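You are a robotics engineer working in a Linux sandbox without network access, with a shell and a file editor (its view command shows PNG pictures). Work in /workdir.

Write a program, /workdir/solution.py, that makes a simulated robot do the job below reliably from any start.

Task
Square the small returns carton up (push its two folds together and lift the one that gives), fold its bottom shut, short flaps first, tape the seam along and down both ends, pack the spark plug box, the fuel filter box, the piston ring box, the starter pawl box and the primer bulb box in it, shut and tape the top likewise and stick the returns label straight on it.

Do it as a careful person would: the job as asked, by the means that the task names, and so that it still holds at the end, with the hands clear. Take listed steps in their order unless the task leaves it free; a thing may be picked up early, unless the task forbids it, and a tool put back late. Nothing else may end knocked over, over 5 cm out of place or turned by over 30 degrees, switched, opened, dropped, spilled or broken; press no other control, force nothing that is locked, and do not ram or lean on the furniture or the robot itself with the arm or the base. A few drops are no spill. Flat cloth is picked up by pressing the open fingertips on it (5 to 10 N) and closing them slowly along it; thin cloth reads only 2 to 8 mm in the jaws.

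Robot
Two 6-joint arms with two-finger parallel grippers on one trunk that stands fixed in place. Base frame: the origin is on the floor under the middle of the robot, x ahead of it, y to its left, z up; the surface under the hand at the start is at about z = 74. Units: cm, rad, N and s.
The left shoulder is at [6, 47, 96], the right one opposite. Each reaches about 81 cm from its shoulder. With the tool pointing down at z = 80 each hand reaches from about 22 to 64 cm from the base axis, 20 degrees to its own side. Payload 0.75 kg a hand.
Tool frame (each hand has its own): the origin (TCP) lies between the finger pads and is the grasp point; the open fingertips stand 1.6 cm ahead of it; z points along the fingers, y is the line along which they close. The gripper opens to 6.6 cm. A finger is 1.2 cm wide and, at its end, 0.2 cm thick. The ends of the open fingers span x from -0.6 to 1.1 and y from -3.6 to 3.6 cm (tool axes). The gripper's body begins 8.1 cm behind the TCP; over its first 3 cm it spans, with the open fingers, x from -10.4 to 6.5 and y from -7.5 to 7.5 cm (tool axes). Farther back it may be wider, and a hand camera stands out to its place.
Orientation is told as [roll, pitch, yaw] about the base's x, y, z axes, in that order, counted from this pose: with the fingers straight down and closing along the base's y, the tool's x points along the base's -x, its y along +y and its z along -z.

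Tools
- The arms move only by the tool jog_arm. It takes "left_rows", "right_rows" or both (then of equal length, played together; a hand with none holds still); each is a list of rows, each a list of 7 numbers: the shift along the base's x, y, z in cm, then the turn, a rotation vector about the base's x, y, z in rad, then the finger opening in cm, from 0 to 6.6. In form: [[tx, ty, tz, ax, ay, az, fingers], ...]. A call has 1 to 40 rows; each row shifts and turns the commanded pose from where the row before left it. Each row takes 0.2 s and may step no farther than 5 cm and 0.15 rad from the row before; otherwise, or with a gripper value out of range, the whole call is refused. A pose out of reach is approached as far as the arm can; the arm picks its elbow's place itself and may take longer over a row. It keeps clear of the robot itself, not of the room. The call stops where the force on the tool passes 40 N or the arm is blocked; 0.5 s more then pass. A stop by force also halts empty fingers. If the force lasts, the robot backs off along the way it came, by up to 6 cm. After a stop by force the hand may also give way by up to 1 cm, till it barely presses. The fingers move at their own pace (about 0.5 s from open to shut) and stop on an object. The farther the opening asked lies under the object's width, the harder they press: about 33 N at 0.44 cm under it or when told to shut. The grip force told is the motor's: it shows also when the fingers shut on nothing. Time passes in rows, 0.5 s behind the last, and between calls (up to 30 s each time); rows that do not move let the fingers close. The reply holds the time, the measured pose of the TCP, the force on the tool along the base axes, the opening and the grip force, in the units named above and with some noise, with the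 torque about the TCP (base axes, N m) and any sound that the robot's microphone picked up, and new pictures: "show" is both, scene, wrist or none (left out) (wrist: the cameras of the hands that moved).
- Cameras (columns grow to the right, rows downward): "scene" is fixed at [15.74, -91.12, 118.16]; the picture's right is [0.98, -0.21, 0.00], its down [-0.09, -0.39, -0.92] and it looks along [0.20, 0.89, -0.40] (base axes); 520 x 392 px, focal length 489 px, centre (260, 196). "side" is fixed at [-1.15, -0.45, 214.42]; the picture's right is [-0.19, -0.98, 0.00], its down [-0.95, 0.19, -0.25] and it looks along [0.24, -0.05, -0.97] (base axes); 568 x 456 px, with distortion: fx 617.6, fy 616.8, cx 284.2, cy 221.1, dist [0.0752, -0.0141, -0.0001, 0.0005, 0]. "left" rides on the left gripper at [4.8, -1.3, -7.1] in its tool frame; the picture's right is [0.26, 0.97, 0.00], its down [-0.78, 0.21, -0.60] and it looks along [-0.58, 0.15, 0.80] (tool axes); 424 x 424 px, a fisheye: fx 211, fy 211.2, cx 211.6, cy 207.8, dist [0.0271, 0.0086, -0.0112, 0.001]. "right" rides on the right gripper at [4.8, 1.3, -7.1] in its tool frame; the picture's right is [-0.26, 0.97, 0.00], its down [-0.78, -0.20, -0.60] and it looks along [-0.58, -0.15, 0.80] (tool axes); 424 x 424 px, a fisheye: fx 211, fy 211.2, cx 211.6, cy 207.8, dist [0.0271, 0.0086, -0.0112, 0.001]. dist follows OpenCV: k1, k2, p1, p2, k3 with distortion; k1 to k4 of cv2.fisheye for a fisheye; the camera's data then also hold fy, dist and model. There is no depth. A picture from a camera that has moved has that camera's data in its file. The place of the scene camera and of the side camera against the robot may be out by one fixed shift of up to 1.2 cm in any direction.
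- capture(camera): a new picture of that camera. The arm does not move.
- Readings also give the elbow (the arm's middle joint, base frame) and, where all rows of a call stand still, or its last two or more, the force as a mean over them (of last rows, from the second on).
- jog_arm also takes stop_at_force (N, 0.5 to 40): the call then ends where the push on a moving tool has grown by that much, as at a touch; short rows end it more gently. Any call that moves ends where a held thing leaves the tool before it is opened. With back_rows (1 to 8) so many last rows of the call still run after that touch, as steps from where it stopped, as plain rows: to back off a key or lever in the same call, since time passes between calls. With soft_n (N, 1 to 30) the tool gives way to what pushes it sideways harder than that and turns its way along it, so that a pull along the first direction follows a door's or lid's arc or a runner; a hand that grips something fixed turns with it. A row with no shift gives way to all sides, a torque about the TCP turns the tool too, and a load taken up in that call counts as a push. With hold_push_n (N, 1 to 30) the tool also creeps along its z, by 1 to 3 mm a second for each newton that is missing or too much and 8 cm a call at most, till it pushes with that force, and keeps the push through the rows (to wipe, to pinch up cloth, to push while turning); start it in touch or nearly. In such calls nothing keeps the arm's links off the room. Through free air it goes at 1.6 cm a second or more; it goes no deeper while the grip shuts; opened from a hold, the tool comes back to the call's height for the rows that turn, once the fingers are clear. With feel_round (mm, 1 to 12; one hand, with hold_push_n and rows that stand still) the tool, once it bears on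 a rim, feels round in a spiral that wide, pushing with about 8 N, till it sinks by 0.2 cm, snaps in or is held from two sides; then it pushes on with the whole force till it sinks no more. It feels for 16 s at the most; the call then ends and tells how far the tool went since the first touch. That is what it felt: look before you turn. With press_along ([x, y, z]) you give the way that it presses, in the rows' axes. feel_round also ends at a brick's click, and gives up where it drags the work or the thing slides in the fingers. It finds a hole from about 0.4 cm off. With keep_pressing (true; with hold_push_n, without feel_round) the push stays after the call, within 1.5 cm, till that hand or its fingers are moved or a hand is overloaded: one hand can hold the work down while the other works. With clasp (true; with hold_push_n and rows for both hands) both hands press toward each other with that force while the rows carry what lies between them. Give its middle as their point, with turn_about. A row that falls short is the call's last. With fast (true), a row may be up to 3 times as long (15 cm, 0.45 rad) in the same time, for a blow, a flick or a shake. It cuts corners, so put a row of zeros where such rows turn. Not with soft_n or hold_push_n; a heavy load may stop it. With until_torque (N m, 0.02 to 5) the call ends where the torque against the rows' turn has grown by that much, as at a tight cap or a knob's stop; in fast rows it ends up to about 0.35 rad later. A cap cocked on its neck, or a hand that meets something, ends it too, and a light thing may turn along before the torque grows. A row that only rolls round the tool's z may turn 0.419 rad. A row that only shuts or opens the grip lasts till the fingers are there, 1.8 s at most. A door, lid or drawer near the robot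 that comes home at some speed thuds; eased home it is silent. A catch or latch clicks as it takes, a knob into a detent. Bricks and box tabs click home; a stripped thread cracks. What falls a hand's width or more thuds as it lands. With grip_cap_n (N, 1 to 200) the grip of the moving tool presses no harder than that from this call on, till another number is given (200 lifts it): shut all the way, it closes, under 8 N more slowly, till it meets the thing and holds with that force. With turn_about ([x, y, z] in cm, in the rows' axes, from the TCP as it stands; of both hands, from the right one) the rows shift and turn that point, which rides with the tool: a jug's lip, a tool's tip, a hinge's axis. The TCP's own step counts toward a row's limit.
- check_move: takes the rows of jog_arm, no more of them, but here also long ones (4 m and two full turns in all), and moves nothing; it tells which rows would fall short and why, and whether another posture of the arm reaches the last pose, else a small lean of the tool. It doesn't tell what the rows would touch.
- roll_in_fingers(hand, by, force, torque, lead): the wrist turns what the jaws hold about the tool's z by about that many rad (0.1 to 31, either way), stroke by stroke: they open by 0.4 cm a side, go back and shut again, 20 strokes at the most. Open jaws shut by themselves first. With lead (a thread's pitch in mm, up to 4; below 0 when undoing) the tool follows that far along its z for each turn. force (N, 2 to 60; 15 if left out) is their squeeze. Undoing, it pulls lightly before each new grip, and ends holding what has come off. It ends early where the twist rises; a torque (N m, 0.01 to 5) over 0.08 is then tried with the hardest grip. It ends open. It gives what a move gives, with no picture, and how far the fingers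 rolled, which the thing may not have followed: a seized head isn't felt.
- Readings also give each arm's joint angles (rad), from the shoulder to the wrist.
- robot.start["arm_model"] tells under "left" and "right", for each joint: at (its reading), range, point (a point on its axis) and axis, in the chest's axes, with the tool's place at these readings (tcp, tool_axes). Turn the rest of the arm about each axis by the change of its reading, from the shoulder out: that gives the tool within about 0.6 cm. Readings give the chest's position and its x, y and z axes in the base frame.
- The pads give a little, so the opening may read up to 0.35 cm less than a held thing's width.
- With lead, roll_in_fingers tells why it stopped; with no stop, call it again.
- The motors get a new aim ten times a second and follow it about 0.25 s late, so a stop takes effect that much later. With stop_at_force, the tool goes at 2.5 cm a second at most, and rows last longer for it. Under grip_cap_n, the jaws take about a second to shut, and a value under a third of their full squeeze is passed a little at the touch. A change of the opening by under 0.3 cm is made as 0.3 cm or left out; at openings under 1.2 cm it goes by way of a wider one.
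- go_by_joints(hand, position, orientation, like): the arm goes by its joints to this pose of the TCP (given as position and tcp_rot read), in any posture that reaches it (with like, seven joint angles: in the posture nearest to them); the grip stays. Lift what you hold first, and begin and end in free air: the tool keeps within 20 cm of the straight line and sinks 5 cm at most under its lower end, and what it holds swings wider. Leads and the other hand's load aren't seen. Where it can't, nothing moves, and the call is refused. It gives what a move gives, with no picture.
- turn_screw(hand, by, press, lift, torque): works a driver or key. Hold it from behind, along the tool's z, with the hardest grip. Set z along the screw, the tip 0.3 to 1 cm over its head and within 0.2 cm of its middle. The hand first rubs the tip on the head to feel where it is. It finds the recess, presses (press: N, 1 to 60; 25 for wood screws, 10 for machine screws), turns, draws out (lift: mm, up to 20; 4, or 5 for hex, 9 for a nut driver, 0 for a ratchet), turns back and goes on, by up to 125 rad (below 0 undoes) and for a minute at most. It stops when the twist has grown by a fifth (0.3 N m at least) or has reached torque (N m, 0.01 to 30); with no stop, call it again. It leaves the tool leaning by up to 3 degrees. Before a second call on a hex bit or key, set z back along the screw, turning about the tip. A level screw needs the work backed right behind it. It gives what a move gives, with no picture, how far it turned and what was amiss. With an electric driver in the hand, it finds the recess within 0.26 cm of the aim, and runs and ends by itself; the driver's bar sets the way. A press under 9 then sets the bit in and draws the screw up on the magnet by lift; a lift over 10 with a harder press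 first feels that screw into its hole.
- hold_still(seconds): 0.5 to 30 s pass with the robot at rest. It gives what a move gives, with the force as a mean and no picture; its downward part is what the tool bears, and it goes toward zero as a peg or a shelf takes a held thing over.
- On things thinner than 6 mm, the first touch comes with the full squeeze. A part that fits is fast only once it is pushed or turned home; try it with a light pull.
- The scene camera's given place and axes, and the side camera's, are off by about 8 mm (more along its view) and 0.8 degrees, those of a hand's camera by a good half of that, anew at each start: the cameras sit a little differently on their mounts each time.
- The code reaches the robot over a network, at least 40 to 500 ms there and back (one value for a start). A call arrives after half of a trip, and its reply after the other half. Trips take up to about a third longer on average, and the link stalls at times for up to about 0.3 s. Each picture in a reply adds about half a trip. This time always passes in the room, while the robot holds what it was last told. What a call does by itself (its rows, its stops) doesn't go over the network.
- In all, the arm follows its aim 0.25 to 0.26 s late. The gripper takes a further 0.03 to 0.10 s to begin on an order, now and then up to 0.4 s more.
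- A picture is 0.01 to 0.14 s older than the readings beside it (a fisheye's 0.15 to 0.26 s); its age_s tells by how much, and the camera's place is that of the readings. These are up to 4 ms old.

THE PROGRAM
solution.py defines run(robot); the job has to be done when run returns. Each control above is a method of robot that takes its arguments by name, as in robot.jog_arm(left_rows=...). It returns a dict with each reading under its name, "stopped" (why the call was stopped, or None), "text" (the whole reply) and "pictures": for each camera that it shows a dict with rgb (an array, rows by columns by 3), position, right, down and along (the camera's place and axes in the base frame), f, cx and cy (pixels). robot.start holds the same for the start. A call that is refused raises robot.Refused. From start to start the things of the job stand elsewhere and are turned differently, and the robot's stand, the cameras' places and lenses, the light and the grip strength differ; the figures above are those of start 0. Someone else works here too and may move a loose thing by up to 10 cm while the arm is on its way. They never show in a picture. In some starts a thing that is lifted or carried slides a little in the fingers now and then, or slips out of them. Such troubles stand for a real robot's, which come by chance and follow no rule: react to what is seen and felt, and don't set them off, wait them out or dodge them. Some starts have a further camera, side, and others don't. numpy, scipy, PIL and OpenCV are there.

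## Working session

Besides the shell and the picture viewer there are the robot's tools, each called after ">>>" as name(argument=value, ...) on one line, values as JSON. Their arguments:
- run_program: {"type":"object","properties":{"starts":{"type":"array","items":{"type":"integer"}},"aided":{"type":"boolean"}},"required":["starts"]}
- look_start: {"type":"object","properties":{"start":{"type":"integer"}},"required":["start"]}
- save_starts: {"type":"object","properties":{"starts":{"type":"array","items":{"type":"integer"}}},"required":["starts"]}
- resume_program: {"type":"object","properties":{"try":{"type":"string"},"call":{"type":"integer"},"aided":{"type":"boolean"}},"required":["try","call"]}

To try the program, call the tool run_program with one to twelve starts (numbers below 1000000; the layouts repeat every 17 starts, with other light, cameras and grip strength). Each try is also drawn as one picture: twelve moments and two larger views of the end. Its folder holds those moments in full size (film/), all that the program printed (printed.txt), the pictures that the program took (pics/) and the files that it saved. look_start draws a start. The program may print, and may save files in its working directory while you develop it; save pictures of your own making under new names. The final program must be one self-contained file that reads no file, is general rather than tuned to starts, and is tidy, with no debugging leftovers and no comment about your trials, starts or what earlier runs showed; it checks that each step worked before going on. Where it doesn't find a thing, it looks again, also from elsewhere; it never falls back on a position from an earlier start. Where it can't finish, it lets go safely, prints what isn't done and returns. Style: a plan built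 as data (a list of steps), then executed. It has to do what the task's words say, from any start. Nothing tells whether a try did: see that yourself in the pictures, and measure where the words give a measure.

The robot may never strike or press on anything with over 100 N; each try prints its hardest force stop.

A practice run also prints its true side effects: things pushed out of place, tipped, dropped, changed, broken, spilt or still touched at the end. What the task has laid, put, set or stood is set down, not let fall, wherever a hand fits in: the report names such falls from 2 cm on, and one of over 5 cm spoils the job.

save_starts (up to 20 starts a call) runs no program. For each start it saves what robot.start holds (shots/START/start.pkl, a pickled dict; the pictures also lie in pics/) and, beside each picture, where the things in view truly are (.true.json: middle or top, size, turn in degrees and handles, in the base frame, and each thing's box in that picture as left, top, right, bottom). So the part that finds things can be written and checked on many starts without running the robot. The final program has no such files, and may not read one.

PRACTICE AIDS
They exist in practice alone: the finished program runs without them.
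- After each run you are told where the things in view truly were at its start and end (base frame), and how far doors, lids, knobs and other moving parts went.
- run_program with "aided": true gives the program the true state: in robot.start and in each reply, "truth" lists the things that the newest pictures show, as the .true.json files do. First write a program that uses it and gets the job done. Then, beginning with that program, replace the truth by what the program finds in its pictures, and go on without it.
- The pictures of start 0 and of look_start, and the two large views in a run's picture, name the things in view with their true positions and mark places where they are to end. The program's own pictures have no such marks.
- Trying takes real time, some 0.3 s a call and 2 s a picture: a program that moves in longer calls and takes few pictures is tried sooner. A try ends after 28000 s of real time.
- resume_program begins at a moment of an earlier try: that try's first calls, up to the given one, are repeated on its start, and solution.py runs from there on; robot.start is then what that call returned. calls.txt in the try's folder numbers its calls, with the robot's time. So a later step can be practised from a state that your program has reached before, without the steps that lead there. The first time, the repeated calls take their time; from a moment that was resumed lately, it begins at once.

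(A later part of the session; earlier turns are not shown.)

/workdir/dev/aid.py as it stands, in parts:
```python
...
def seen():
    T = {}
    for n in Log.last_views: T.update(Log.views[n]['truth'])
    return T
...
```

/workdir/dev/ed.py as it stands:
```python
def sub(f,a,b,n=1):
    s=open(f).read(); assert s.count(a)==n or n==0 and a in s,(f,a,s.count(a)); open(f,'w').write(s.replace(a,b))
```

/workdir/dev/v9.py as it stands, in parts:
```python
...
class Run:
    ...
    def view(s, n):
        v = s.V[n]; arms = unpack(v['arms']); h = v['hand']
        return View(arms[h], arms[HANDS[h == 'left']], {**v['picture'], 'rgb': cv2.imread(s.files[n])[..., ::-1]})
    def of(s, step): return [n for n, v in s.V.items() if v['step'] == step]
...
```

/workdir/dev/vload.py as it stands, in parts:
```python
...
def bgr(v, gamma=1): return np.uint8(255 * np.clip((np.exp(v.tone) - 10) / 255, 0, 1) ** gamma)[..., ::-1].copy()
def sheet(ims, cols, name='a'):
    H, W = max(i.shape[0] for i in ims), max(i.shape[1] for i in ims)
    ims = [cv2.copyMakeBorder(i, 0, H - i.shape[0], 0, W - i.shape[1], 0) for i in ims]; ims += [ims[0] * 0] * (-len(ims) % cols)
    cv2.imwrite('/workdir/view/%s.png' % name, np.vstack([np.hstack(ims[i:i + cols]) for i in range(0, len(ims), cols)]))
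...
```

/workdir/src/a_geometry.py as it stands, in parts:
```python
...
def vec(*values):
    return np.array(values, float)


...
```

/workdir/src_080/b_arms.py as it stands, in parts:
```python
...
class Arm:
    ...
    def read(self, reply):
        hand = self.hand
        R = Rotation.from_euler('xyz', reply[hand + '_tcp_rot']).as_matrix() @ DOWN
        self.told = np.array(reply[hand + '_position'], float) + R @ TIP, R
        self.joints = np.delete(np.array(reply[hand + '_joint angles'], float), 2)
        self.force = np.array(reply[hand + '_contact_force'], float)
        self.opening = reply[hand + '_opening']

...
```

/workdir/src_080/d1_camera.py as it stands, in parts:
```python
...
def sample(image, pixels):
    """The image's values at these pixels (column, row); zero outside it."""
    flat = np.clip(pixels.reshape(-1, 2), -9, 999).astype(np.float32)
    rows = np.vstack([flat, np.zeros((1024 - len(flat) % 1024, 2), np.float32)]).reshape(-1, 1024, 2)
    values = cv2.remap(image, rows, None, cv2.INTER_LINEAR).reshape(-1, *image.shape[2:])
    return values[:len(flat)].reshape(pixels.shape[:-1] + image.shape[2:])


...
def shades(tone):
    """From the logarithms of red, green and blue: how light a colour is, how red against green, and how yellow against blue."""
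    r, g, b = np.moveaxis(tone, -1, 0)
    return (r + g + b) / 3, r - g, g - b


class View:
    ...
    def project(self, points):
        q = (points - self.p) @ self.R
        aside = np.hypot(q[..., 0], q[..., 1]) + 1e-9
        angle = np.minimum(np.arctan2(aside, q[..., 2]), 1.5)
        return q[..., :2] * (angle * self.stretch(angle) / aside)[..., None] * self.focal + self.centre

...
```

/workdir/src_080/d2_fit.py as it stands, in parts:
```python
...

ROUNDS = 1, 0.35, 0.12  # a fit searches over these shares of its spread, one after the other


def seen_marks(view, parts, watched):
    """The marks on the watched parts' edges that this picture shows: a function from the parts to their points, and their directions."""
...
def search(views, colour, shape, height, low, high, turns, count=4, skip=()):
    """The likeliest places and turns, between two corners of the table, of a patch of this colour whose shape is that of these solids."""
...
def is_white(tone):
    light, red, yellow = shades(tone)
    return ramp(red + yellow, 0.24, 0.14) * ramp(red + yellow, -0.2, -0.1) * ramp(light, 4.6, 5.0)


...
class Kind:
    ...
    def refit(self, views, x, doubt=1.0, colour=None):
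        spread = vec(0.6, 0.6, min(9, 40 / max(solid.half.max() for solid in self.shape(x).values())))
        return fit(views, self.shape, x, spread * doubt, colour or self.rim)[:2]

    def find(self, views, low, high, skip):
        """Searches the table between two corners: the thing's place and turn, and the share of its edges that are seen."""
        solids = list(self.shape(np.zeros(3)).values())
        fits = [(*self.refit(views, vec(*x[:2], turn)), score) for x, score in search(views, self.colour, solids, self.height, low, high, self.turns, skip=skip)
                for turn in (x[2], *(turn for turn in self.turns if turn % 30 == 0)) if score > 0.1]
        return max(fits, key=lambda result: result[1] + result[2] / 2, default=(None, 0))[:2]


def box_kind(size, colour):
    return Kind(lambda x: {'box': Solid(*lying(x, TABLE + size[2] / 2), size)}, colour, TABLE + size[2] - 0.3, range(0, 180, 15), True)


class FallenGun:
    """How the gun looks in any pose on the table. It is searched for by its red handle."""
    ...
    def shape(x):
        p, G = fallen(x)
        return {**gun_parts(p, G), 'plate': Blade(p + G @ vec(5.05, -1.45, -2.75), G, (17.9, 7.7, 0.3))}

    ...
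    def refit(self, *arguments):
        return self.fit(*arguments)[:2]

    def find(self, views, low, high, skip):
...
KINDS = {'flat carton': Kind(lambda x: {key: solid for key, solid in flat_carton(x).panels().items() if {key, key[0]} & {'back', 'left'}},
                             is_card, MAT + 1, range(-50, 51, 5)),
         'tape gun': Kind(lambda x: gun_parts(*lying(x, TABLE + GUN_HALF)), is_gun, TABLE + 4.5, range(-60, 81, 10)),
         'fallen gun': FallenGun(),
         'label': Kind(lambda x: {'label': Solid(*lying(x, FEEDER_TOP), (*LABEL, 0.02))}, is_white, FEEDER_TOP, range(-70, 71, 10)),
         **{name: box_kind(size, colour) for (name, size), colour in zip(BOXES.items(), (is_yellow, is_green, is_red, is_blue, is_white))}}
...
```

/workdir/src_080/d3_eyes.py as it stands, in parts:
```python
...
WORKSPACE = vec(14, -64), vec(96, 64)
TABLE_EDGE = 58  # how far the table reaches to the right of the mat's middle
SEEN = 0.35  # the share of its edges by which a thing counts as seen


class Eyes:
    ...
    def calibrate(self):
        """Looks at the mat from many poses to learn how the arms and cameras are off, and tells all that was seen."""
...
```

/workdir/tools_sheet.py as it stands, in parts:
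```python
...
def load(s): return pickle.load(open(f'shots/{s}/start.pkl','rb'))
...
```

>>> run_program(starts=[139,141], aided=true)

```text
start 139: the program ran to its end; ended at 143 s after 65 calls; force stops 0; side effects: none; picture: runs/081_start139/film.png
truly, at the start (base frame, cm): small returns carton middle [36.3, 9.3, 74.4], turned -87.0 degrees; spark plug box middle [26.2, 36.3, 75.3], turned 157.0 degrees; small returns carton inside top [31.9, 9.1, 82.0], turned -87.0 degrees; fuel filter box middle [36.2, 43.5, 75.7], turned -115.0 degrees; piston ring box middle [38.4, -43.6, 75.0], turned -100.0 degrees; starter pawl box middle [23.6, -29.5, 75.2], turned -80.0 degrees; primer bulb box middle [31.8, -22.7, 75.6], turned -105.0 degrees; returns label middle [48.6, 39.1, 81.5], turned -90.0 degrees; small returns carton back bottom flap middle [28.2, -6.1, 75.3], turned to 0.0 degrees (shut 90.0, open 0.0); small returns carton back wall middle [37.0, -5.7, 75.3], turned to 178.0 degrees (shut 90.0, open 0.0); small returns carton front bottom flap middle [27.4, 8.9, 74.4], turned to 0.0 degrees (shut 90.0, open 0.0); small returns carton back top flap middle [45.9, -5.3, 75.3], turned to 0.0 degrees (shut 90.0, open 0.0); small returns carton left wall middle [36.2, 12.8, 75.0], turned to 2.0 degrees (shut 90.0, open 0.0); small returns carton left bottom flap middle [27.7, 12.4, 75.0], turned to 0.0 degrees (shut 90.0, open 0.0); small returns carton left top flap middle [44.6, 13.2, 75.0], turned to 0.0 degrees (shut 90.0, open 0.0); label feeder middle [51.2, 39.1, 77.7], turned -90.0 degrees
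truly, at the end (base frame, cm): small returns carton middle [31.9, 5.0, 86.8], turned -100.0 degrees; spark plug box middle [26.2, 36.3, 75.3], turned 157.0 degrees; small returns carton inside top [39.5, 3.7, 91.3], turned -100.0 degrees; fuel filter box middle [36.2, 43.5, 75.7], turned -115.0 degrees; piston ring box middle [38.4, -43.6, 75.0], turned -100.0 degrees; starter pawl box middle [23.6, -29.5, 75.2], turned -80.0 degrees; primer bulb box middle [31.8, -22.7, 75.6], turned -105.0 degrees; returns label middle [48.6, 39.1, 81.5], turned -90.0 degrees; small returns carton right bottom flap middle [36.9, -9.3, 95.3], turned to 0.1 degrees (shut 90.0, open 0.0); small returns carton left bottom flap middle [40.8, 12.7, 95.3], turned to 0.0 degrees (shut 90.0, open 0.0); small returns carton front bottom flap middle [31.9, 5.0, 95.7], turned to 0.3 degrees (shut 90.0, open 0.0); small returns carton right wall middle [36.9, -9.3, 86.8], turned to 73.7 degrees (shut 90.0, open 0.0); small returns carton left wall middle [40.8, 12.7, 86.8], turned to 73.7 degrees (shut 90.0, open 0.0); small returns carton back bottom flap middle [45.8, -1.6, 95.7], turned to 0.0 degrees (shut 90.0, open 0.0); small returns carton right top flap middle [36.9, -9.3, 78.4], turned to -0.0 degrees (shut 90.0, open 0.0); small returns carton back wall middle [45.8, -1.6, 86.8], turned to 106.3 degrees (shut 90.0, open 0.0)
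truly, parts that move: small returns carton back bottom flap turns from 90 (shut) to 0 (open) degrees: 0 at the start, 0 to 0 on the way, 0 at the end; small returns carton back wall turns from 90 (shut) to 0 (open) degrees: 178 at the start, 73.2 to 178 on the way, 106.3 at the end; small returns carton front bottom flap turns from 90 (shut) to 0 (open) degrees: 0 at the start, 0 to 0.4 on the way, 0.3 at the end; small returns carton back top flap turns from 90 (shut) to 0 (open) degrees: 0 at the start, 0 to 0 on the way, 0 at the end; small returns carton left wall turns from 90 (shut) to 0 (open) degrees: 2 at the start, 2 to 106.8 on the way, 73.7 at the end; small returns carton left bottom flap turns from 90 (shut) to 0 (open) degrees: 0 at the start, 0 to 0 on the way, 0 at the end; small returns carton left top flap turns from 90 (shut) to 0 (open) degrees: 0 at the start, 0 to 0 on the way, 0 at the end; small returns carton front top flap turns from 90 (shut) to 0 (open) degrees: 0 at the start, 0 to 0 on the way, 0 at the end
Trying to stand it bottom up: name 'least_squares' is not defined.
ready[mat [37.  6.]] 
GAVE UP stand #63: CRASH NameError("name 'least_squares' is not defined") END stand #65 t143

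start 141: the program ran to its end; ended at 164 s after 96 calls; force stops 0; side effects: none; picture: runs/081_start141/film.png
truly, at the start (base frame, cm): small returns carton middle [48.0, 1.0, 74.4], turned -115.0 degrees; spark plug box middle [34.9, 33.7, 75.3], turned -127.0 degrees; small returns carton inside top [44.0, 2.9, 82.0], turned -115.0 degrees; fuel filter box middle [44.3, 36.3, 75.7], turned -160.0 degrees; piston ring box middle [35.0, -25.9, 75.0], turned -96.0 degrees; starter pawl box middle [37.1, -46.1, 75.2], turned 17.0 degrees; primer bulb box middle [37.4, -38.0, 75.6], turned 86.0 degrees; returns label middle [61.9, 33.6, 81.5], turned -85.0 degrees; small returns carton back wall middle [41.6, -12.6, 75.3], turned to 178.0 degrees (shut 90.0, open 0.0); small returns carton back bottom flap middle [33.6, -8.8, 75.3], turned to 0.0 degrees (shut 90.0, open 0.0); small returns carton right bottom flap middle [32.4, -12.1, 74.6], turned to -0.0 degrees (shut 90.0, open 0.0); small returns carton back top flap middle [49.6, -16.4, 75.3], turned to 0.0 degrees (shut 90.0, open 0.0); small returns carton left bottom flap middle [41.9, 7.8, 75.0], turned to 0.0 degrees (shut 90.0, open 0.0); small returns carton front bottom flap middle [40.0, 4.8, 74.4], turned to 0.0 degrees (shut 90.0, open 0.0); small returns carton front top flap middle [56.1, -2.8, 74.4], turned to 0.0 degrees (shut 90.0, open 0.0); small returns carton left wall middle [49.5, 4.1, 75.0], turned to 2.0 degrees (shut 90.0, open 0.0)
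truly, at the end (base frame, cm): small returns carton middle [48.0, 1.0, 74.4], turned -115.0 degrees; spark plug box middle [34.9, 33.7, 75.3], turned -127.0 degrees; small returns carton inside top [44.0, 2.9, 82.0], turned -115.0 degrees; fuel filter box middle [44.3, 36.3, 75.7], turned -160.0 degrees; piston ring box middle [35.0, -25.9, 75.0], turned -96.0 degrees; starter pawl box middle [37.1, -46.1, 75.2], turned 17.0 degrees; primer bulb box middle [37.4, -38.0, 75.6], turned 86.0 degrees; returns label middle [61.9, 33.6, 81.5], turned -85.0 degrees; small returns carton right bottom flap middle [32.4, -12.1, 74.6], turned to -0.0 degrees (shut 90.0, open 0.0); small returns carton back bottom flap middle [33.6, -8.8, 75.3], turned to 0.0 degrees (shut 90.0, open 0.0); small returns carton back wall middle [41.6, -12.6, 75.3], turned to 178.0 degrees (shut 90.0, open 0.0); small returns carton right top flap middle [47.8, -19.4, 74.6], turned to -0.0 degrees (shut 90.0, open 0.0); small returns carton back top flap middle [49.6, -16.4, 75.3], turned to 0.0 degrees (shut 90.0, open 0.0); small returns carton left bottom flap middle [41.9, 7.8, 75.0], turned to 0.0 degrees (shut 90.0, open 0.0); small returns carton front bottom flap middle [40.0, 4.8, 74.4], turned to 0.0 degrees (shut 90.0, open 0.0); small returns carton left wall middle [49.5, 4.1, 75.0], turned to 2.0 degrees (shut 90.0, open 0.0)
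truly, parts that move: small returns carton back wall turns from 90 (shut) to 0 (open) degrees: 178 at the start, 178 to 178 on the way, 178 at the end; small returns carton back bottom flap turns from 90 (shut) to 0 (open) degrees: 0 at the start, 0 to 0 on the way, 0 at the end; small returns carton right bottom flap turns from 90 (shut) to 0 (open) degrees: -0 at the start, -0 to -0 on the way, -0 at the end; small returns carton back top flap turns from 90 (shut) to 0 (open) degrees: 0 at the start, 0 to 0 on the way, 0 at the end; small returns carton left bottom flap turns from 90 (shut) to 0 (open) degrees: 0 at the start, 0 to 0 on the way, 0 at the end; small returns carton front bottom flap turns from 90 (shut) to 0 (open) degrees: 0 at the start, 0 to 0 on the way, 0 at the end; small returns carton front top flap turns from 90 (shut) to 0 (open) degrees: 0 at the start, 0 to 0 on the way, 0 at the end; small returns carton left wall turns from 90 (shut) to 0 (open) degrees: 2 at the start, 2 to 2 on the way, 2 at the end
Trying to find the things: the primer bulb box is not to be seen.
Trying to find the things: the primer bulb box is not to be seen.

GAVE UP ready #94:  END ready #96 t164
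```

```bash
cd /workdir; grep -n least_squares src/*.py dev/aid.py | cut -c1-120; sed -i '1i from scipy.optimize import least_squares' dev/aid.py; python3 -m pyflakes --version 2>/dev/null; ./mk.sh tape1 0 0; sh dry.sh 1 1 | cut -c1-200
cat > dev/w1.py <<'EOF'
exec(open('/workdir/dev/v9.py').read())
exec(open('/workdir/src/d3_eyes.py').read())
r = Run(int(sys.argv[1]), int(sys.argv[2]))
ns = r.of('ready'); print(ns, [r.V[n]['hand'] for n in ns][:20], list(r.V[ns[0]]))
print([ (l['kind'], {k: v for k, v in l.items() if k not in ('kind',)}) for l in r.looks][:3])
EOF
python3 dev/w1.py 81 141 | cut -c1-1500; grep -n "class Log" -A45 dev/aid.py | cut -c1-220 | head -90
```

```text
dev/aid.py:89:    r = least_squares(res, np.zeros(6)); res(r.x)
dev/aid.py:111:    return c + Log.shift, turned(least_squares(res, vec(0.01, 0.01, 0.01)).x) @ prior
1: open[tape 1.0; spark0.6; prime1.0] stand[spark0.6] tape1[ok|.........; ok|ok; lim1.3] END tape1 #177 t504
1: open[tape 1.0; spark0.6; prime1.0] stand[spark0.6] tape1[ok|.........; ok|ok; lim1.3] END tape1 #177 t504
[2, 3, 5, 6, 8, 9, 14, 15, 18, 19, 21, 22, 27, 28, 30, 31, 33, 34, 36, 37, 39, 40, 42, 43, 45, 46, 50, 51, 53, 54, 56, 57, 62, 63, 66, 67, 69, 70, 75, 76, 78, 79, 81, 82, 84, 85, 87, 88, 90, 91, 93, 94] ['left', 'right', 'left', 'right', 'left', 'right', 'left', 'right', 'left', 'right', 'left', 'right', 'left', 'right', 'left', 'right', 'left', 'right', 'left', 'right'] ['step', 'hand', 'picture', 'arms', 'truth', 'mat', 'carton', 'held', 'sum']
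[]
5:class Log:
6-    calls = 0; step = ''; views = {}; looks = []; notes = []; last_views = []; near = {}; file = None; truth = {}
7-def log(*a):
8-    if MOCK:
9-        if Log.loud: print(*a)
10-        return
11-    if Log.file is None: Log.file = open('log.txt', 'w')
12-    print(*a, file=Log.file, flush=True)
13-def note(*a):
14-    t = ' '.join(map(str, a)); Log.notes.append(t); log('  *', t)
15-def names(r): return {t['name'].replace('small returns ', ''): t for t in r.get('truth') or []}
16-_call = Hands.call
17-def call(self, name, **a):
18-    Log.calls += 1
19-    try: r = _call(self, name, **a)
20-    except Failed as e: note('REFUSED', name, str(e)[:120]); raise
21-    Log.last = r if 'left_tcp_rot' in r else {**Log.last, **r}; Log.truth = names(r)
22-    if name in ('jog_arm', 'go_by_joints', 'hold_still'):
23-        s = []
24-        for h in HANDS:
25-            if h + '_rows' in a or a.get('hand') == h:
26-                A = self[h]; (p, R), (q, S) = A.aim, A.pose
27-                s.append('%s%s e%s r%.0f F%s o%.2f' % (h[0], q, q - p, math.degrees(norm(rotvec(S @ R.T))), np.round(A.force).astype(int), A.opening))
28-        extra = [l for l in r['text'].split('\n') if not l.startswith(('time', 'left_', 'right_', 'chest', 'left joints', 'right joints', 'truth', 'stops so far', 'stopped in'))]
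29-        log('#%d t%.0f' % (Log.calls, r['time']), name[:3], ' '.join(s), r['stopped'] or '', ' | '.join(extra)[:200])
30-        odd = [l for l in extra if l and (not l.startswith('heard') or set(re.findall('[a-z]+', l)) - {'heard', 'rip', 'snap', 'thud'})]
31-        if r['stopped'] or odd: note('#%d' % Log.calls, (r['stopped'] or '')[:60], ' | '.join(odd)[:80])
32-    return r
33-Hands.call = call
34-_solve = Hands.solve
35-def solve(self, hand, pose, near):
36-    q, m = inverse(hand, *pose, near)
37-    if m < 0 or np.abs(q - near).max() > 0.7: log('WARN', hand, pose[0], 'margin %.2f' % m, near, q)
38-    return _solve(self, hand, pose, near)
39-Hands.solve = solve
40-_swing = Hands.swing
41-def swing(self, *a, **k):
42-    Log.rooms = []; t = time.process_time(); r = _swing(self, *a, **k)
43-    if len(Log.rooms) > 1: log('   detour', len(Log.rooms), '%.1f -> %.1f' % (Log.rooms[0], max(Log.rooms)), '%.1fs' % (time.process_time() - t))
44-    if max(Log.rooms) < -0.5: note('tight swing %.1f' % max(Log.rooms))
45-    return r
46-_room = Hands.room
47-def room(self, *a):
48-    Log.rooms.append(_room(self, *a)); return Log.rooms[-1]
49-Hands.room = room
50-Hands.swing = swing
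```

>>> run_program(starts=[139], aided=true)

```text
start 139: the program ran to its end; ended at 756 s after 303 calls; force stops 0; side effects: none; picture: runs/082_start139/film.png
truly, at the start (base frame, cm): small returns carton middle [36.3, 9.3, 74.4], turned -87.0 degrees; spark plug box middle [26.2, 36.3, 75.3], turned 157.0 degrees; small returns carton inside top [31.9, 9.1, 82.0], turned -87.0 degrees; fuel filter box middle [36.2, 43.5, 75.7], turned -115.0 degrees; piston ring box middle [38.4, -43.6, 75.0], turned -100.0 degrees; starter pawl box middle [23.6, -29.5, 75.2], turned -80.0 degrees; primer bulb box middle [31.8, -22.7, 75.6], turned -105.0 degrees; returns label middle [48.6, 39.1, 81.5], turned -90.0 degrees; small returns carton back bottom flap middle [28.2, -6.1, 75.3], turned to 0.0 degrees (shut 90.0, open 0.0); small returns carton back wall middle [37.0, -5.7, 75.3], turned to 178.0 degrees (shut 90.0, open 0.0); small returns carton front bottom flap middle [27.4, 8.9, 74.4], turned to 0.0 degrees (shut 90.0, open 0.0); small returns carton back top flap middle [45.9, -5.3, 75.3], turned to 0.0 degrees (shut 90.0, open 0.0); small returns carton left wall middle [36.2, 12.8, 75.0], turned to 2.0 degrees (shut 90.0, open 0.0); small returns carton left bottom flap middle [27.7, 12.4, 75.0], turned to 0.0 degrees (shut 90.0, open 0.0); small returns carton left top flap middle [44.6, 13.2, 75.0], turned to 0.0 degrees (shut 90.0, open 0.0); label feeder middle [51.2, 39.1, 77.7], turned -90.0 degrees
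truly, at the end (base frame, cm): small returns carton middle [42.7, 6.6, 86.8], turned 127.0 degrees; spark plug box middle [26.2, 36.3, 75.3], turned 157.0 degrees; small returns carton inside top [36.5, 2.0, 91.3], turned 127.0 degrees; fuel filter box middle [36.2, 43.5, 75.7], turned -115.0 degrees; piston ring box middle [38.4, -43.6, 75.0], turned -100.0 degrees; starter pawl box middle [23.6, -29.5, 75.2], turned -80.0 degrees; primer bulb box middle [31.8, -22.7, 75.6], turned -105.0 degrees; returns label middle [48.6, 39.1, 81.5], turned -90.0 degrees; small returns carton right bottom flap middle [32.0, 8.0, 91.3], turned to 93.3 degrees (shut 90.0, open 0.0); small returns carton right wall middle [29.8, 11.1, 86.8], turned to 88.6 degrees (shut 90.0, open 0.0); small returns carton left bottom flap middle [40.9, -3.7, 91.4], turned to 92.3 degrees (shut 90.0, open 0.0); small returns carton left wall middle [43.1, -6.8, 86.8], turned to 88.6 degrees (shut 90.0, open 0.0); small returns carton front bottom flap middle [39.6, 4.3, 91.9], turned to 90.4 degrees (shut 90.0, open 0.0); small returns carton back bottom flap middle [33.2, 0.0, 91.9], turned to 90.5 degrees (shut 90.0, open 0.0); small returns carton right top flap middle [29.8, 11.2, 78.4], turned to -0.0 degrees (shut 90.0, open 0.0); red tape gun middle [48.5, -25.9, 76.9], turned 10.0 degrees
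truly, parts that move: small returns carton back bottom flap turns from 90 (shut) to 0 (open) degrees: 0 at the start, -1.5 to 90.5 on the way, 90.5 at the end; small returns carton back wall turns from 90 (shut) to 0 (open) degrees: 178 at the start, 45 to 178 on the way, 91.4 at the end; small returns carton front bottom flap turns from 90 (shut) to 0 (open) degrees: 0 at the start, -1.4 to 90.5 on the way, 90.4 at the end; small returns carton back top flap turns from 90 (shut) to 0 (open) degrees: 0 at the start, 0 to 1.3 on the way, 0.7 at the end; small returns carton left wall turns from 90 (shut) to 0 (open) degrees: 2 at the start, 2 to 135 on the way, 88.6 at the end; small returns carton left bottom flap turns from 90 (shut) to 0 (open) degrees: 0 at the start, 0 to 151.8 on the way, 92.3 at the end; small returns carton left top flap turns from 90 (shut) to 0 (open) degrees: 0 at the start, 0 to 0 on the way, 0 at the end; small returns carton front top flap turns from 90 (shut) to 0 (open) degrees: 0 at the start, -0.3 to 1.3 on the way, -0.3 at the end
ready[mat [37.  6.]] stand[a74] square[a99] short1[/84/92; /92/93] long1[/46/48] tape1[ok|###......; ok|ok] END tape1 #303 t756
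```

```bash
cd /workdir; cat > solution.py <<'EOF'
def run(robot):
    print({k: v for k, v in robot.start.items() if k.startswith(('left', 'right'))})
EOF
cat > dev/w2.py <<'EOF'
exec(open('/workdir/dev/v9.py').read())
exec(open('/workdir/src/d3_eyes.py').read())
r = Run(81, 141)
ns = r.of('ready')
views = [r.view(n) for n in ns[12:16]]
print(ns[12:16], [t for t in r.V[ns[15]]['truth']][:3], r.shift)
K = KINDS['primer bulb box']
x = vec(37.4, -38, 86)
ims = []
for n in (ns[13], ns[15], ns[17], ns[21]):
    v = r.view(n); w = is_white(v.tone)
    ims += [bgr(v), np.uint8(np.repeat(w[..., None], 3, 2) * 255)]
    for name, P in (('box', vec(37.4, -38, 77) + vec(0, 1.6, 0)), ('table', vec(42, -38, 74)), ('table2', vec(32, -38, 74))):
        print(n, name, np.array(shades(sample(v.tone, v.project(P[None])))).ravel())
sheet(ims, 4)
print(K.refit(views, x), K.refit(views, x, 1, is_anything))
print(search(views, is_white, list(K.shape(np.zeros(3)).values()), K.height, *WORKSPACE, K.turns, 8))
EOF
python3 dev/w2.py | cut -c1-900
```

```text
[27, 28, 30, 31] ['carton', 'spark plug box', 'carton inside'] [0. 0. 0.]
28 box [ 5.57 -0.03  0.  ]
28 table [5.44 0.03 0.11]
28 table2 [5.3  0.05 0.12]
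31 box [ 5.56 -0.    0.01]
31 table [5.47 0.03 0.12]
31 table2 [0. 0. 0.]
34 box [ 5.56 -0.02  0.  ]
34 table [5.19 0.07 0.14]
34 table2 [5.36 0.05 0.13]
40 box [ 5.48 -0.04 -0.01]
40 table [5.18 0.06 0.13]
40 table2 [5.31 0.05 0.13]
(array([ 37.28, -39.26,  79.24]), 0.14761362969875336) (array([ 37.27, -39.23,  79.91]), 0.18746358227302834)
[(array([ 92., -62.,   0.]), np.float64(0.7222773621440426)), (array([ 59.6,  62.4, 165. ]), np.float64(0.5695768069912409)), (array([ 58.4, -20.8,  15. ]), np.float64(0.5298293167793875)), (array([ 70. , -23.2, 120. ]), np.float64(0.4606349112896937)), (array([44. , 37.6, 60. ]), np.float64(0.4376817968751344)), (array([94. , 40.4, 90. ]), np.float64(0.4034786917770472)), (array([ 52.8, -22.8, 135. ]), np.float64(0.38330307303566413)), (array([ 94. , -51.2,  90. ]), np.float64(0.3708610905511962))]
```

View /workdir/view/a.png

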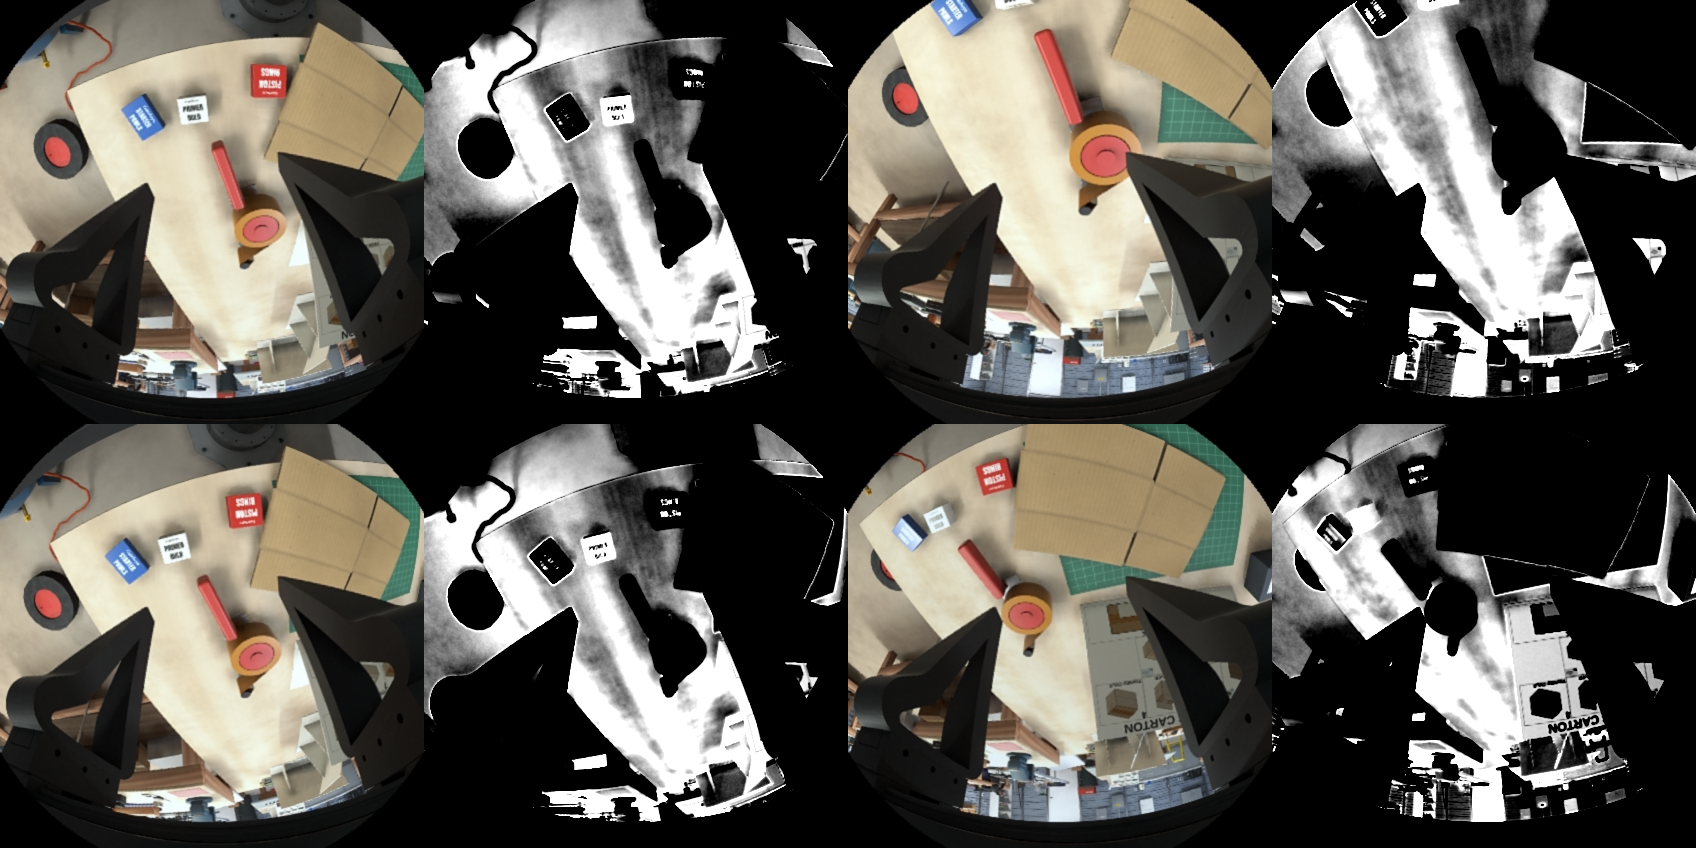

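>>> resume_program(try="080_start139", call=485)

```text
start 139: the program ran to its end; ended at 1281 s after 0 calls; force stops 0; side effects: none; picture: runs/083_start139/film.png
truly, at the start (base frame, cm): small returns carton middle [36.3, 9.3, 74.4], turned -87.0 degrees; spark plug box middle [26.2, 36.3, 75.3], turned 157.0 degrees; small returns carton inside top [31.9, 9.1, 82.0], turned -87.0 degrees; fuel filter box middle [36.2, 43.5, 75.7], turned -115.0 degrees; piston ring box middle [38.4, -43.6, 75.0], turned -100.0 degrees; starter pawl box middle [23.6, -29.5, 75.2], turned -80.0 degrees; primer bulb box middle [31.8, -22.7, 75.6], turned -105.0 degrees; returns label middle [48.6, 39.1, 81.5], turned -90.0 degrees; small returns carton back bottom flap middle [28.2, -6.1, 75.3], turned to 0.0 degrees (shut 90.0, open 0.0); small returns carton back wall middle [37.0, -5.7, 75.3], turned to 178.0 degrees (shut 90.0, open 0.0); small returns carton front bottom flap middle [27.4, 8.9, 74.4], turned to 0.0 degrees (shut 90.0, open 0.0); small returns carton back top flap middle [45.9, -5.3, 75.3], turned to 0.0 degrees (shut 90.0, open 0.0); small returns carton left wall middle [36.2, 12.8, 75.0], turned to 2.0 degrees (shut 90.0, open 0.0); small returns carton left bottom flap middle [27.7, 12.4, 75.0], turned to 0.0 degrees (shut 90.0, open 0.0); small returns carton left top flap middle [44.6, 13.2, 75.0], turned to 0.0 degrees (shut 90.0, open 0.0); label feeder middle [51.2, 39.1, 77.7], turned -90.0 degrees
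truly, at the end (base frame, cm): small returns carton middle [43.2, 6.1, 86.8], turned 124.0 degrees; spark plug box middle [26.2, 36.3, 75.3], turned 157.0 degrees; small returns carton inside top [36.9, 1.8, 91.3], turned 124.0 degrees; fuel filter box middle [36.2, 43.5, 75.7], turned -115.0 degrees; piston ring box middle [32.8, -26.6, 75.0], turned -171.0 degrees; starter pawl box middle [23.6, -29.5, 75.2], turned -80.0 degrees; primer bulb box middle [31.6, -21.7, 75.6], turned -93.0 degrees; returns label middle [48.6, 39.1, 81.5], turned -90.0 degrees; red tape gun middle [48.3, -26.5, 76.9], turned 9.0 degrees; small returns carton left top flap middle [43.0, -7.2, 78.4], turned to -0.0 degrees (shut 90.0, open 0.0); small returns carton right bottom flap middle [32.4, 8.1, 91.3], turned to 92.9 degrees (shut 90.0, open 0.0); small returns carton right wall middle [30.4, 11.3, 86.8], turned to 87.4 degrees (shut 90.0, open 0.0); small returns carton left wall middle [43.0, -7.2, 86.8], turned to 87.4 degrees (shut 90.0, open 0.0); small returns carton front bottom flap middle [40.1, 4.0, 91.9], turned to 90.4 degrees (shut 90.0, open 0.0); small returns carton back bottom flap middle [33.3, 0.2, 91.9], turned to 90.4 degrees (shut 90.0, open 0.0); small returns carton left bottom flap middle [41.0, -3.9, 91.3], turned to 92.7 degrees (shut 90.0, open 0.0)
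truly, parts that move: small returns carton back bottom flap turns from 90 (shut) to 0 (open) degrees: 0 at the start, -1.5 to 90.4 on the way, 90.4 at the end; small returns carton back wall turns from 90 (shut) to 0 (open) degrees: 178 at the start, 45 to 178 on the way, 92.6 at the end; small returns carton front bottom flap turns from 90 (shut) to 0 (open) degrees: 0 at the start, -1.5 to 90.4 on the way, 90.4 at the end; small returns carton back top flap turns from 90 (shut) to 0 (open) degrees: 0 at the start, -0.2 to 1.7 on the way, 1.1 at the end; small returns carton left wall turns from 90 (shut) to 0 (open) degrees: 2 at the start, 2 to 135 on the way, 87.4 at the end; small returns carton left bottom flap turns from 90 (shut) to 0 (open) degrees: 0 at the start, 0 to 153.6 on the way, 92.7 at the end; small returns carton left top flap turns from 90 (shut) to 0 (open) degrees: 0 at the start, 0 to 0 on the way, -0 at the end; small returns carton front top flap turns from 90 (shut) to 0 (open) degrees: 0 at the start, 0 to 1.9 on the way, 0 at the end
{'left_position': [25.49, 22.19, 107.13], 'left_tcp_rot': [0.012, -0.797, -1.101], 'left_contact_force': [0.2, 0.2, 0.4], 'left_mean force': [-0.06, -0.11, -0.31], 'left_moment': [0.01, 0.0, 0.02], 'left_opening': 6.6, 'left_gripper_force': 0.2, 'left_joint angles': [0.759, -0.606, 0.0, 2.276, 0.347, 0.733, -0.506], 'left_elbow': [-2.79, 55.42, 124.08], 'right_position': [41.98, -29.03, 77.09], 'right_tcp_rot': [-0.22, 0.243, -3.027], 'right_contact_force': [-2.6, -1.5, 1.1], 'right_mean force': [-2.85, -0.9, 0.8], 'right_moment': [0.01, -0.07, -0.04], 'right_opening': 6.58, 'right_gripper_force': 0.1, 'right_joint angles': [0.391, 0.421, 0.0, 2.129, 0.464, 0.33, 2.969], 'right_elbow': [22.4, -40.18, 120.9], "right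 joints allow a turn about the tool's z of": [0.0, -5.934]}
```

```bash
cd /workdir; cat dev/ed.py; sed -n 1,40p src/a_geometry.py; grep -n "def between" -A5 src/a_geometry.py; grep -n "within_reach\|\.find(\|\.spot(" src/*.py | cut -c1-170; grep -n "Kind\.\|Eyes\.\|KINDS" dev/aid.py mock.py | cut -c1-200
```

```text
def sub(f,a,b,n=1):
    s=open(f).read(); assert s.count(a)==n or n==0 and a in s,(f,a,s.count(a)); open(f,'w').write(s.replace(a,b))
"""Squares a flat returns carton up, shuts and tapes its bottom, packs five boxes in it, shuts and tapes its top and labels it.

The steps are listed in PLAN, at the end. Lengths are in cm and angles in degrees, but joint angles and rotation vectors in rad.
"""

import collections
import contextlib
import copy
import itertools
import math
import re

import cv2
import numpy as np
from scipy.spatial.transform import Rotation

# ---------------------------------------------------------------- geometry

EX, EY, EZ = np.eye(3)
TABLE, MAT = 74.0, 74.2


class Failed(Exception):
    """A step could not be done."""


class Stopped(Failed):
    """The robot broke a move off."""


def vec(*values):
    return np.array(values, float)


def norm(v):
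    return float(np.linalg.norm(v))


def unit(v):
    return np.asarray(v, float) / norm(v)
88:def between(a, b, t):
89-    return a[0] + (b[0] - a[0]) * t, turned(rotvec(b[1] @ a[1].T) * t) @ a[1]
90-
91-
92-class Solid:
93-    """A box with its middle, its axes (columns) and its size."""
src/b_arms.py:74:def within_reach(hand, p, R):
src/b_arms.py:358:            return {hand: np.clip(inverse(hand, *within_reach(hand, p + up * EZ, R), qs[hand])[0], LOW + 0.1, HIGH - 0.1) for hand, (p, R) in poses.item
src/d3_eyes.py:75:        x, support = KINDS[name].find(views, low, high, skip)
src/d3_eyes.py:82:        if views and self.spot(name, views):
src/d3_eyes.py:85:        if not self.spot(name, views) and not self.spot(name, views + self.survey(WIDER_SURVEY)):
src/d3_eyes.py:96:        elif not self.spot(name, views, old):
src/d3_eyes.py:97:            self.find(name)
src/e_steps.py:82:        job.eyes.find(name, views[-16 if name == 'flat carton' else -4:])
src/e_steps.py:222:        poses[hand] = *within_reach(hand, fold + (abs(a) * long + abs(b) * short) / 2 - (off + 0.2) * way + 2.0 * EZ, R), width
src/e_steps.py:237:        H.swing(**{hand: (*within_reach(hand, p + 3 * EZ - 4 * SIDE[hand] * EY, R), grip) for hand, (p, R, grip) in astride_folds(c, 5).items()})
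src/e_steps.py:267:        poses[hand] = *within_reach(hand, middle + out * (BOARD - press + 0.6 * abs(R[:, 0] @ out) + 0.2 * abs(R[:, 1] @ out)) + 2.5 * EZ, R), 0
src/e_steps.py:290:        H.swing(**{hand: (*within_reach(hand, p + 9 * EZ, R), 0) for hand, (p, R, _) in by_walls(c, walls, -4).items()})
src/e_steps.py:295:        H.move(**{hand: within_reach(hand, p + 9 * EZ, R) for hand, (p, R, _) in by_walls(end, walls, -4).items()})
src/e_steps.py:347:        poses[hand] = *within_reach(hand, at + away * 1.5, tool(leaning(-out, tilt) + 0.15 * away, x=-away)), 0
src/e_steps.py:355:    H.swing(**{hand: (*within_reach(hand, p + 7 * EZ, R), 0) for hand, (p, R, _) in on_short_flaps(c, folding, start, 2.5).items()})
src/e_steps.py:360:    H.move(**{hand: within_reach(hand, H[hand].aim[0] + 8 * EZ, H[hand].aim[1]) for hand in HANDS})
src/e_steps.py:391:        poses[hand] = *within_reach(hand, hinge + way * (5.8 if inside else 5.2) + side * normal * (BOARD / 2 + off + 0.6 * abs(R[:, 0] @ normal)), R),
src/e_steps.py:403:        H.swing(**{hand: (*within_reach(hand, p + 6 * EZ, R), 0) for hand, (p, R, _) in on_long_flaps(c, start, 4, tilt(start)).items()})
src/e_steps.py:408:        H.move(**{hand: within_reach(hand, H[hand].aim[0] + 6 * EZ, H[hand].aim[1]) for hand in HANDS})
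src/e_steps.py:422:        H.swing(**{hand: (*within_reach(hand, p + 6 * EZ, R), 0) for hand, (p, R, _) in on_long_flaps(c, 0, 3, 22, True).items()})
src/e_steps.py:426:        H.move(**{hand: within_reach(hand, H[hand].aim[0] + 8 * EZ, H[hand].aim[1]) for hand in HANDS})
src/e_steps.py:618:    H.move(right=[(p - 5 * R[:, 2],), within_reach('right', p - 6 * R[:, 2] + 6 * EZ, R)], step=2)
src/e_steps.py:675:        eyes.find('fallen gun', views)
src/e_steps.py:678:                eyes.spot(name, views, eyes.places[name])
src/e_steps.py:783:    job.hands.swing(right=(*within_reach('right', c.top - LONG / 2 * c.seam - 20 * z, tool(z, x=-EZ)), OPEN))
src/e_steps.py:847:        return (*within_reach(hand, at - 11 * R[:, 2], R), OPEN), (at + 3.5 * EZ, R, grasp.wide)
src/e_steps.py:860:    H.move(**{hand: [within_reach(hand, at + shift, R) for shift in shifts]}, step=2)
src/e_steps.py:867:    H.swing(**{hand: within_reach(hand, at + shift + 6 * EZ, R)}, bent=bent)
src/e_steps.py:870:    H.move(**{hand: within_reach(hand, at + shift + 9 * EZ, R)})
src/e_steps.py:893:    if eyes.spot(name, eyes.survey(SURVEY)):
src/e_steps.py:899:        job.hands.swing(**{hand: (*within_reach(hand, c.p + 3 * far - 19 * R[:, 2], R), OPEN)})
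src/e_steps.py:900:        x, support = KINDS[name].find(eyes.views(hand), c.p[:2] - 16, c.p[:2] + 16, outside)
src/e_steps.py:905:    eyes.find(name, eyes.views())
src/e_steps.py:918:        way_out = [within_reach(hand, at + 3.5 * EZ - back * R[:, 2], R) for back in (1, 9, 18)]
src/e_steps.py:931:        if not eyes.packed(hand, c, name) and eyes.spot(name, eyes.survey(SURVEY)) and not c.surrounds(eyes.places[name]):
src/f_plan.py:34:    H.move(step=1.5, **{hand: within_reach(hand, H[hand].aim[0] - 3 * H[hand].aim[1][:, 2] + 5 * EZ, H[hand].aim[1]) for hand in HANDS})
dev/aid.py:61:Eyes.views = views
dev/aid.py:132:_still = Eyes.still_there
dev/aid.py:141:Eyes.still_there = still_there
dev/aid.py:142:_redness = Eyes.redness
dev/aid.py:148:Eyes.redness = redness
dev/aid.py:149:_refit = Kind.refit
dev/aid.py:154:Kind.refit = refit
dev/aid.py:259:_find = Eyes.find
dev/aid.py:276:Eyes.find = find
mock.py:10:Eyes.spot=spot; Eyes.find=lambda self,name,views=():spot(self,name,views)
mock.py:23:Eyes.taped=staticmethod(taped)
mock.py:24:Eyes.rather=lambda self,o,c: Log.step[:3]=='tap' and Log.job.carton.flaps['front',c.up]<80
mock.py:25:Eyes.held_label=lambda self,way:(0,0); Eyes.packed=lambda *a:True
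mock.py:26:Eyes.label=lambda self,x,h: x; Eyes.feeder_empty=lambda *a: True
```

```bash
cd /workdir; python3 - <<'EOF'
import sys; sys.path.insert(0,'dev')
from ed import sub
sub('src/d2_fit.py', '''    def find(self, views, low, high, skip):
        """Searches the table between two corners: the thing's place and turn, and the share of its edges that are seen."""
        solids = list(self.shape(np.zeros(3)).values())
        fits = [(*self.refit(views, vec(*x[:2], turn)), score) for x, score in search(views, self.colour, solids, self.height, low, high, self.turns, skip=skip)
                for turn in (x[2], *(turn for turn in self.turns if turn % 30 == 0)) if score > 0.1]
        return max(fits, key=lambda result: result[1] + result[2] / 2, default=(None, 0))[:2]
''', '''    def find(self, views, low, high, skip):
        """Searches the table between two corners: the thing's place and turn, and the share of its edges that are seen.
        Where it does not show, colour casts are allowed for."""
        solids = list(self.shape(np.zeros(3)).values())
        for cast in CASTS:
            places = search(views, lambda tone: self.colour(tone + cast), solids, self.height, low, high, self.turns, skip=skip)
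            fits = [(*self.refit(views, vec(*x[:2], turn), 1, lambda tone: self.rim(tone + cast)), score)
                    for x, score in places for turn in (x[2], *(turn for turn in self.turns if turn % 30 == 0)) if score > 0.1]
            x, support = max((result for result in fits if result[1] > SEEN), key=lambda result: result[1] + result[2] / 2, default=(None, 0))[:2]
            if support:
                break
        return x, support
''')
sub('src/d2_fit.py', '''ROUNDS = 1, 0.35, 0.12  # a fit searches over these shares of its spread, one after the other
''', '''ROUNDS = 1, 0.35, 0.12  # a fit searches over these shares of its spread, one after the other
SEEN = 0.35  # the share of its edges by which a thing counts as seen
CASTS = [warmer * vec(0.5, 0, -0.5) for warmer in (0, 0.08, -0.08, 0.16, -0.16)]
''')
sub('src/d3_eyes.py', '''SEEN = 0.35  # the share of its edges by which a thing counts as seen
''', '')
EOF
sed -n 886,936p src/e_steps.py; sed -n 149,156p dev/aid.py; sed -n 259,277p dev/aid.py
cat > dev/w3.py <<'EOF'
# calibrated get_ready views of all logged runs -> /workdir/state/ready/*.pkl
exec(open('/workdir/dev/v9.py').read())
os.makedirs('/workdir/state/ready', exist_ok=True); seen = set()
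fs = sorted(glob.glob('/workdir/runs/*/views.pkl'))[::-1]
todo = []
for f in fs:
    run, start = map(int, re.findall(r'(\d+)_start(\d+)', f)[0])
    if start in seen or run < 63: continue
    V = pickle.load(open(f, 'rb'))[0]
    if sum(v['step'] == 'ready' for v in V.values()) < 16: continue
    seen.add(start); todo.append((run, start))
for run, start in todo[int(sys.argv[1])::2]:
    r = Run(run, start); ns = r.of('ready')[:16]
    views = [r.view(n) for n in ns]
    flaws, mat, misfit = calibrate(views)
    truth = {}
    for n in ns: truth.update(r.V[n]['truth'])
    pickle.dump(dict(run=run, ns=ns, files=[r.files[n] for n in ns], flaws=flaws, mat=mat, truth=truth), open('/workdir/state/ready/%d.pkl' % start, 'wb'))
    print(start, '%.2f' % misfit, end='; ', flush=True)
EOF
export OMP_NUM_THREADS=1; time (python3 dev/w3.py 0 & python3 dev/w3.py 1; wait)
```

```text
                set_box_down(job, back)
    raise Failed('the %s does not lie still' % name)


def find_box(job, name):
    """Looks for a box that has left the hand: on the table, in the carton from both sides, and farther afield."""
    eyes, c = job.eyes, job.carton
    if eyes.spot(name, eyes.survey(SURVEY)):
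        return
    outside = [Solid(middle + 11 * out, tool(EZ, x=out), (20, 50, 1)) for middle, out, _, _ in map(c.wall, WALLS)]
    for hand in HANDS:
        far = SIDE[hand] * c.across
        R = tool(leaning(far, 24), x=-far)
        job.hands.swing(**{hand: (*within_reach(hand, c.p + 3 * far - 19 * R[:, 2], R), OPEN)})
        x, support = KINDS[name].find(eyes.views(hand), c.p[:2] - 16, c.p[:2] + 16, outside)
        job.park(hand)
        if support > 0.22:
            eyes.places[name] = x
            return
    eyes.find(name, eyes.views())


def pack_box(job, name):
    """Takes a box and sets it down in its slot on the carton's floor, or beside it where another box is in the way."""
    H, eyes, c, size, (s, t) = job.hands, job.eyes, job.carton, BOXES[name], SLOTS[name]
    if name not in eyes.places:
        find_box(job, name)
    if not c.surrounds(eyes.places[name]):
        tilt, inside = fetch_box(job, name)
        hand, far, slot = job.taken.hand, np.sign(t) * c.across, c.p + s * c.seam + t * c.across
        R = rot(c.across, 3.3 * s) @ tool(leaning(far, tilt), x=-far)
        at = vec(*slot[:2], FLOOR + size[2] / 2 + abs(sind(3.3 * s)) * size[1] / 2 + 0.3) - R @ inside
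        way_out = [within_reach(hand, at + 3.5 * EZ - back * R[:, 2], R) for back in (1, 9, 18)]
        H.swing(**{hand: way_out[2]})
        H.settle(**{hand: way_out[1]})
        for aside in vec(0, 1, -1, 0)[:, None] * np.sign(s) * c.seam:
            H.move(**{hand: [(way_out[0][0] + aside, way_out[0][1]), (at + aside, R)]}, step=1.2, wait=1)
            if H[hand].error[2] < 1.0:
                break
        if not job.holds():
            raise Failed('the %s has left the hand' % name)
        if aside.any() and size[2] > 3:
            H.move(**{hand: (at, R)}, step=0.5, wait=1)
        job.release(job.taken.width + 0.9, vec(*(H[hand].aim[0] + R @ inside)[:2], azimuth(c.across)))
        H.move(**{hand: way_out}, step=2, wait=1)
        if not eyes.packed(hand, c, name) and eyes.spot(name, eyes.survey(SURVEY)) and not c.surrounds(eyes.places[name]):
            raise Failed('the %s lies outside the carton' % name)
    job.park()
    job.look()
    del eyes.places[name]

_refit = Kind.refit
def refit(self, *a):
    r = _refit(self, *a)
    if len(a) > 2: log('   refit support %.2f' % r[1])
    return r
Kind.refit = refit
def after_ready(job):
    T = {}
_find = Eyes.find
def find(self, name, views=()):
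    if name != 'fallen gun': return _find(self, name, views)
    ns = list(Log.views)[-4:]; T = {}; err = x = None
    for n in ns: T.update(Log.views[n]['truth'])
    t = true_rest(T); t0 = time.process_time()
    try:
        if TRUE_GUN and t is not None:
            if self.spot(name, views): x = self.places[name]
        else: _find(self, name, views); x = self.places[name]
    except Failed as e: err = e
    Log.looks.append(dict(kind='fallen', step=Log.step, views=ns, found=x, true=t, raw=T.get('red tape gun'), places=dict(self.places)))
    log('   FALLEN', x, 'true', t, '%.0fs' % (time.process_time() - t0), T.get('red tape gun'))
    ok = t is not None and x is not None and np.abs(gun_off(x, t) / (1.2, 1.2, 7, 1, 8, 12)).max() < 1
    Log.notes.append('unseen' if t is None else ','.join('%.0f' % v for v in t) + 'X' * (not ok))
    if TRUE_GUN and t is not None and not ok: self.places[name] = t; err = None
    if err: raise err
Eyes.find = find
_lead_gun = lead_gun
141 0.13; 139 0.13; 7 0.16; 9 0.15; 6 0.13; 5 0.16; 4 0.16; 3 0.15; 1 0.11; 117 0.14; 113 0.17; 112 0.18; 94 0.15; 110 0.17; 109 0.11; 108 0.11; 107 0.14; 106 0.11; 105 0.16; 104 0.15; 103 0.13; 101 0.17; 102 0.18; 100 0.14; 97 0.15; 87 0.12; 85 0.15; 82 0.12; 80 0.14; 78 0.15; 77 0.14; 74 0.11; 76 0.18; 66 0.14; 69 0.12; 62 0.14; 64 0.18; 67 0.16; 71 0.11; 63 0.16; 65 0.12; 51 0.16; 53 0.15; 2 0.14; 50 0.12; 49 0.12; 48 0.13; 46 0.14; 47 0.16; 42 0.16; 44 0.19; 39 0.12; 40 0.14; 36 0.13; 38 0.11; 34 0.15; 
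real	1m36.113s
user	2m23.698s
sys	0m5.208s
```

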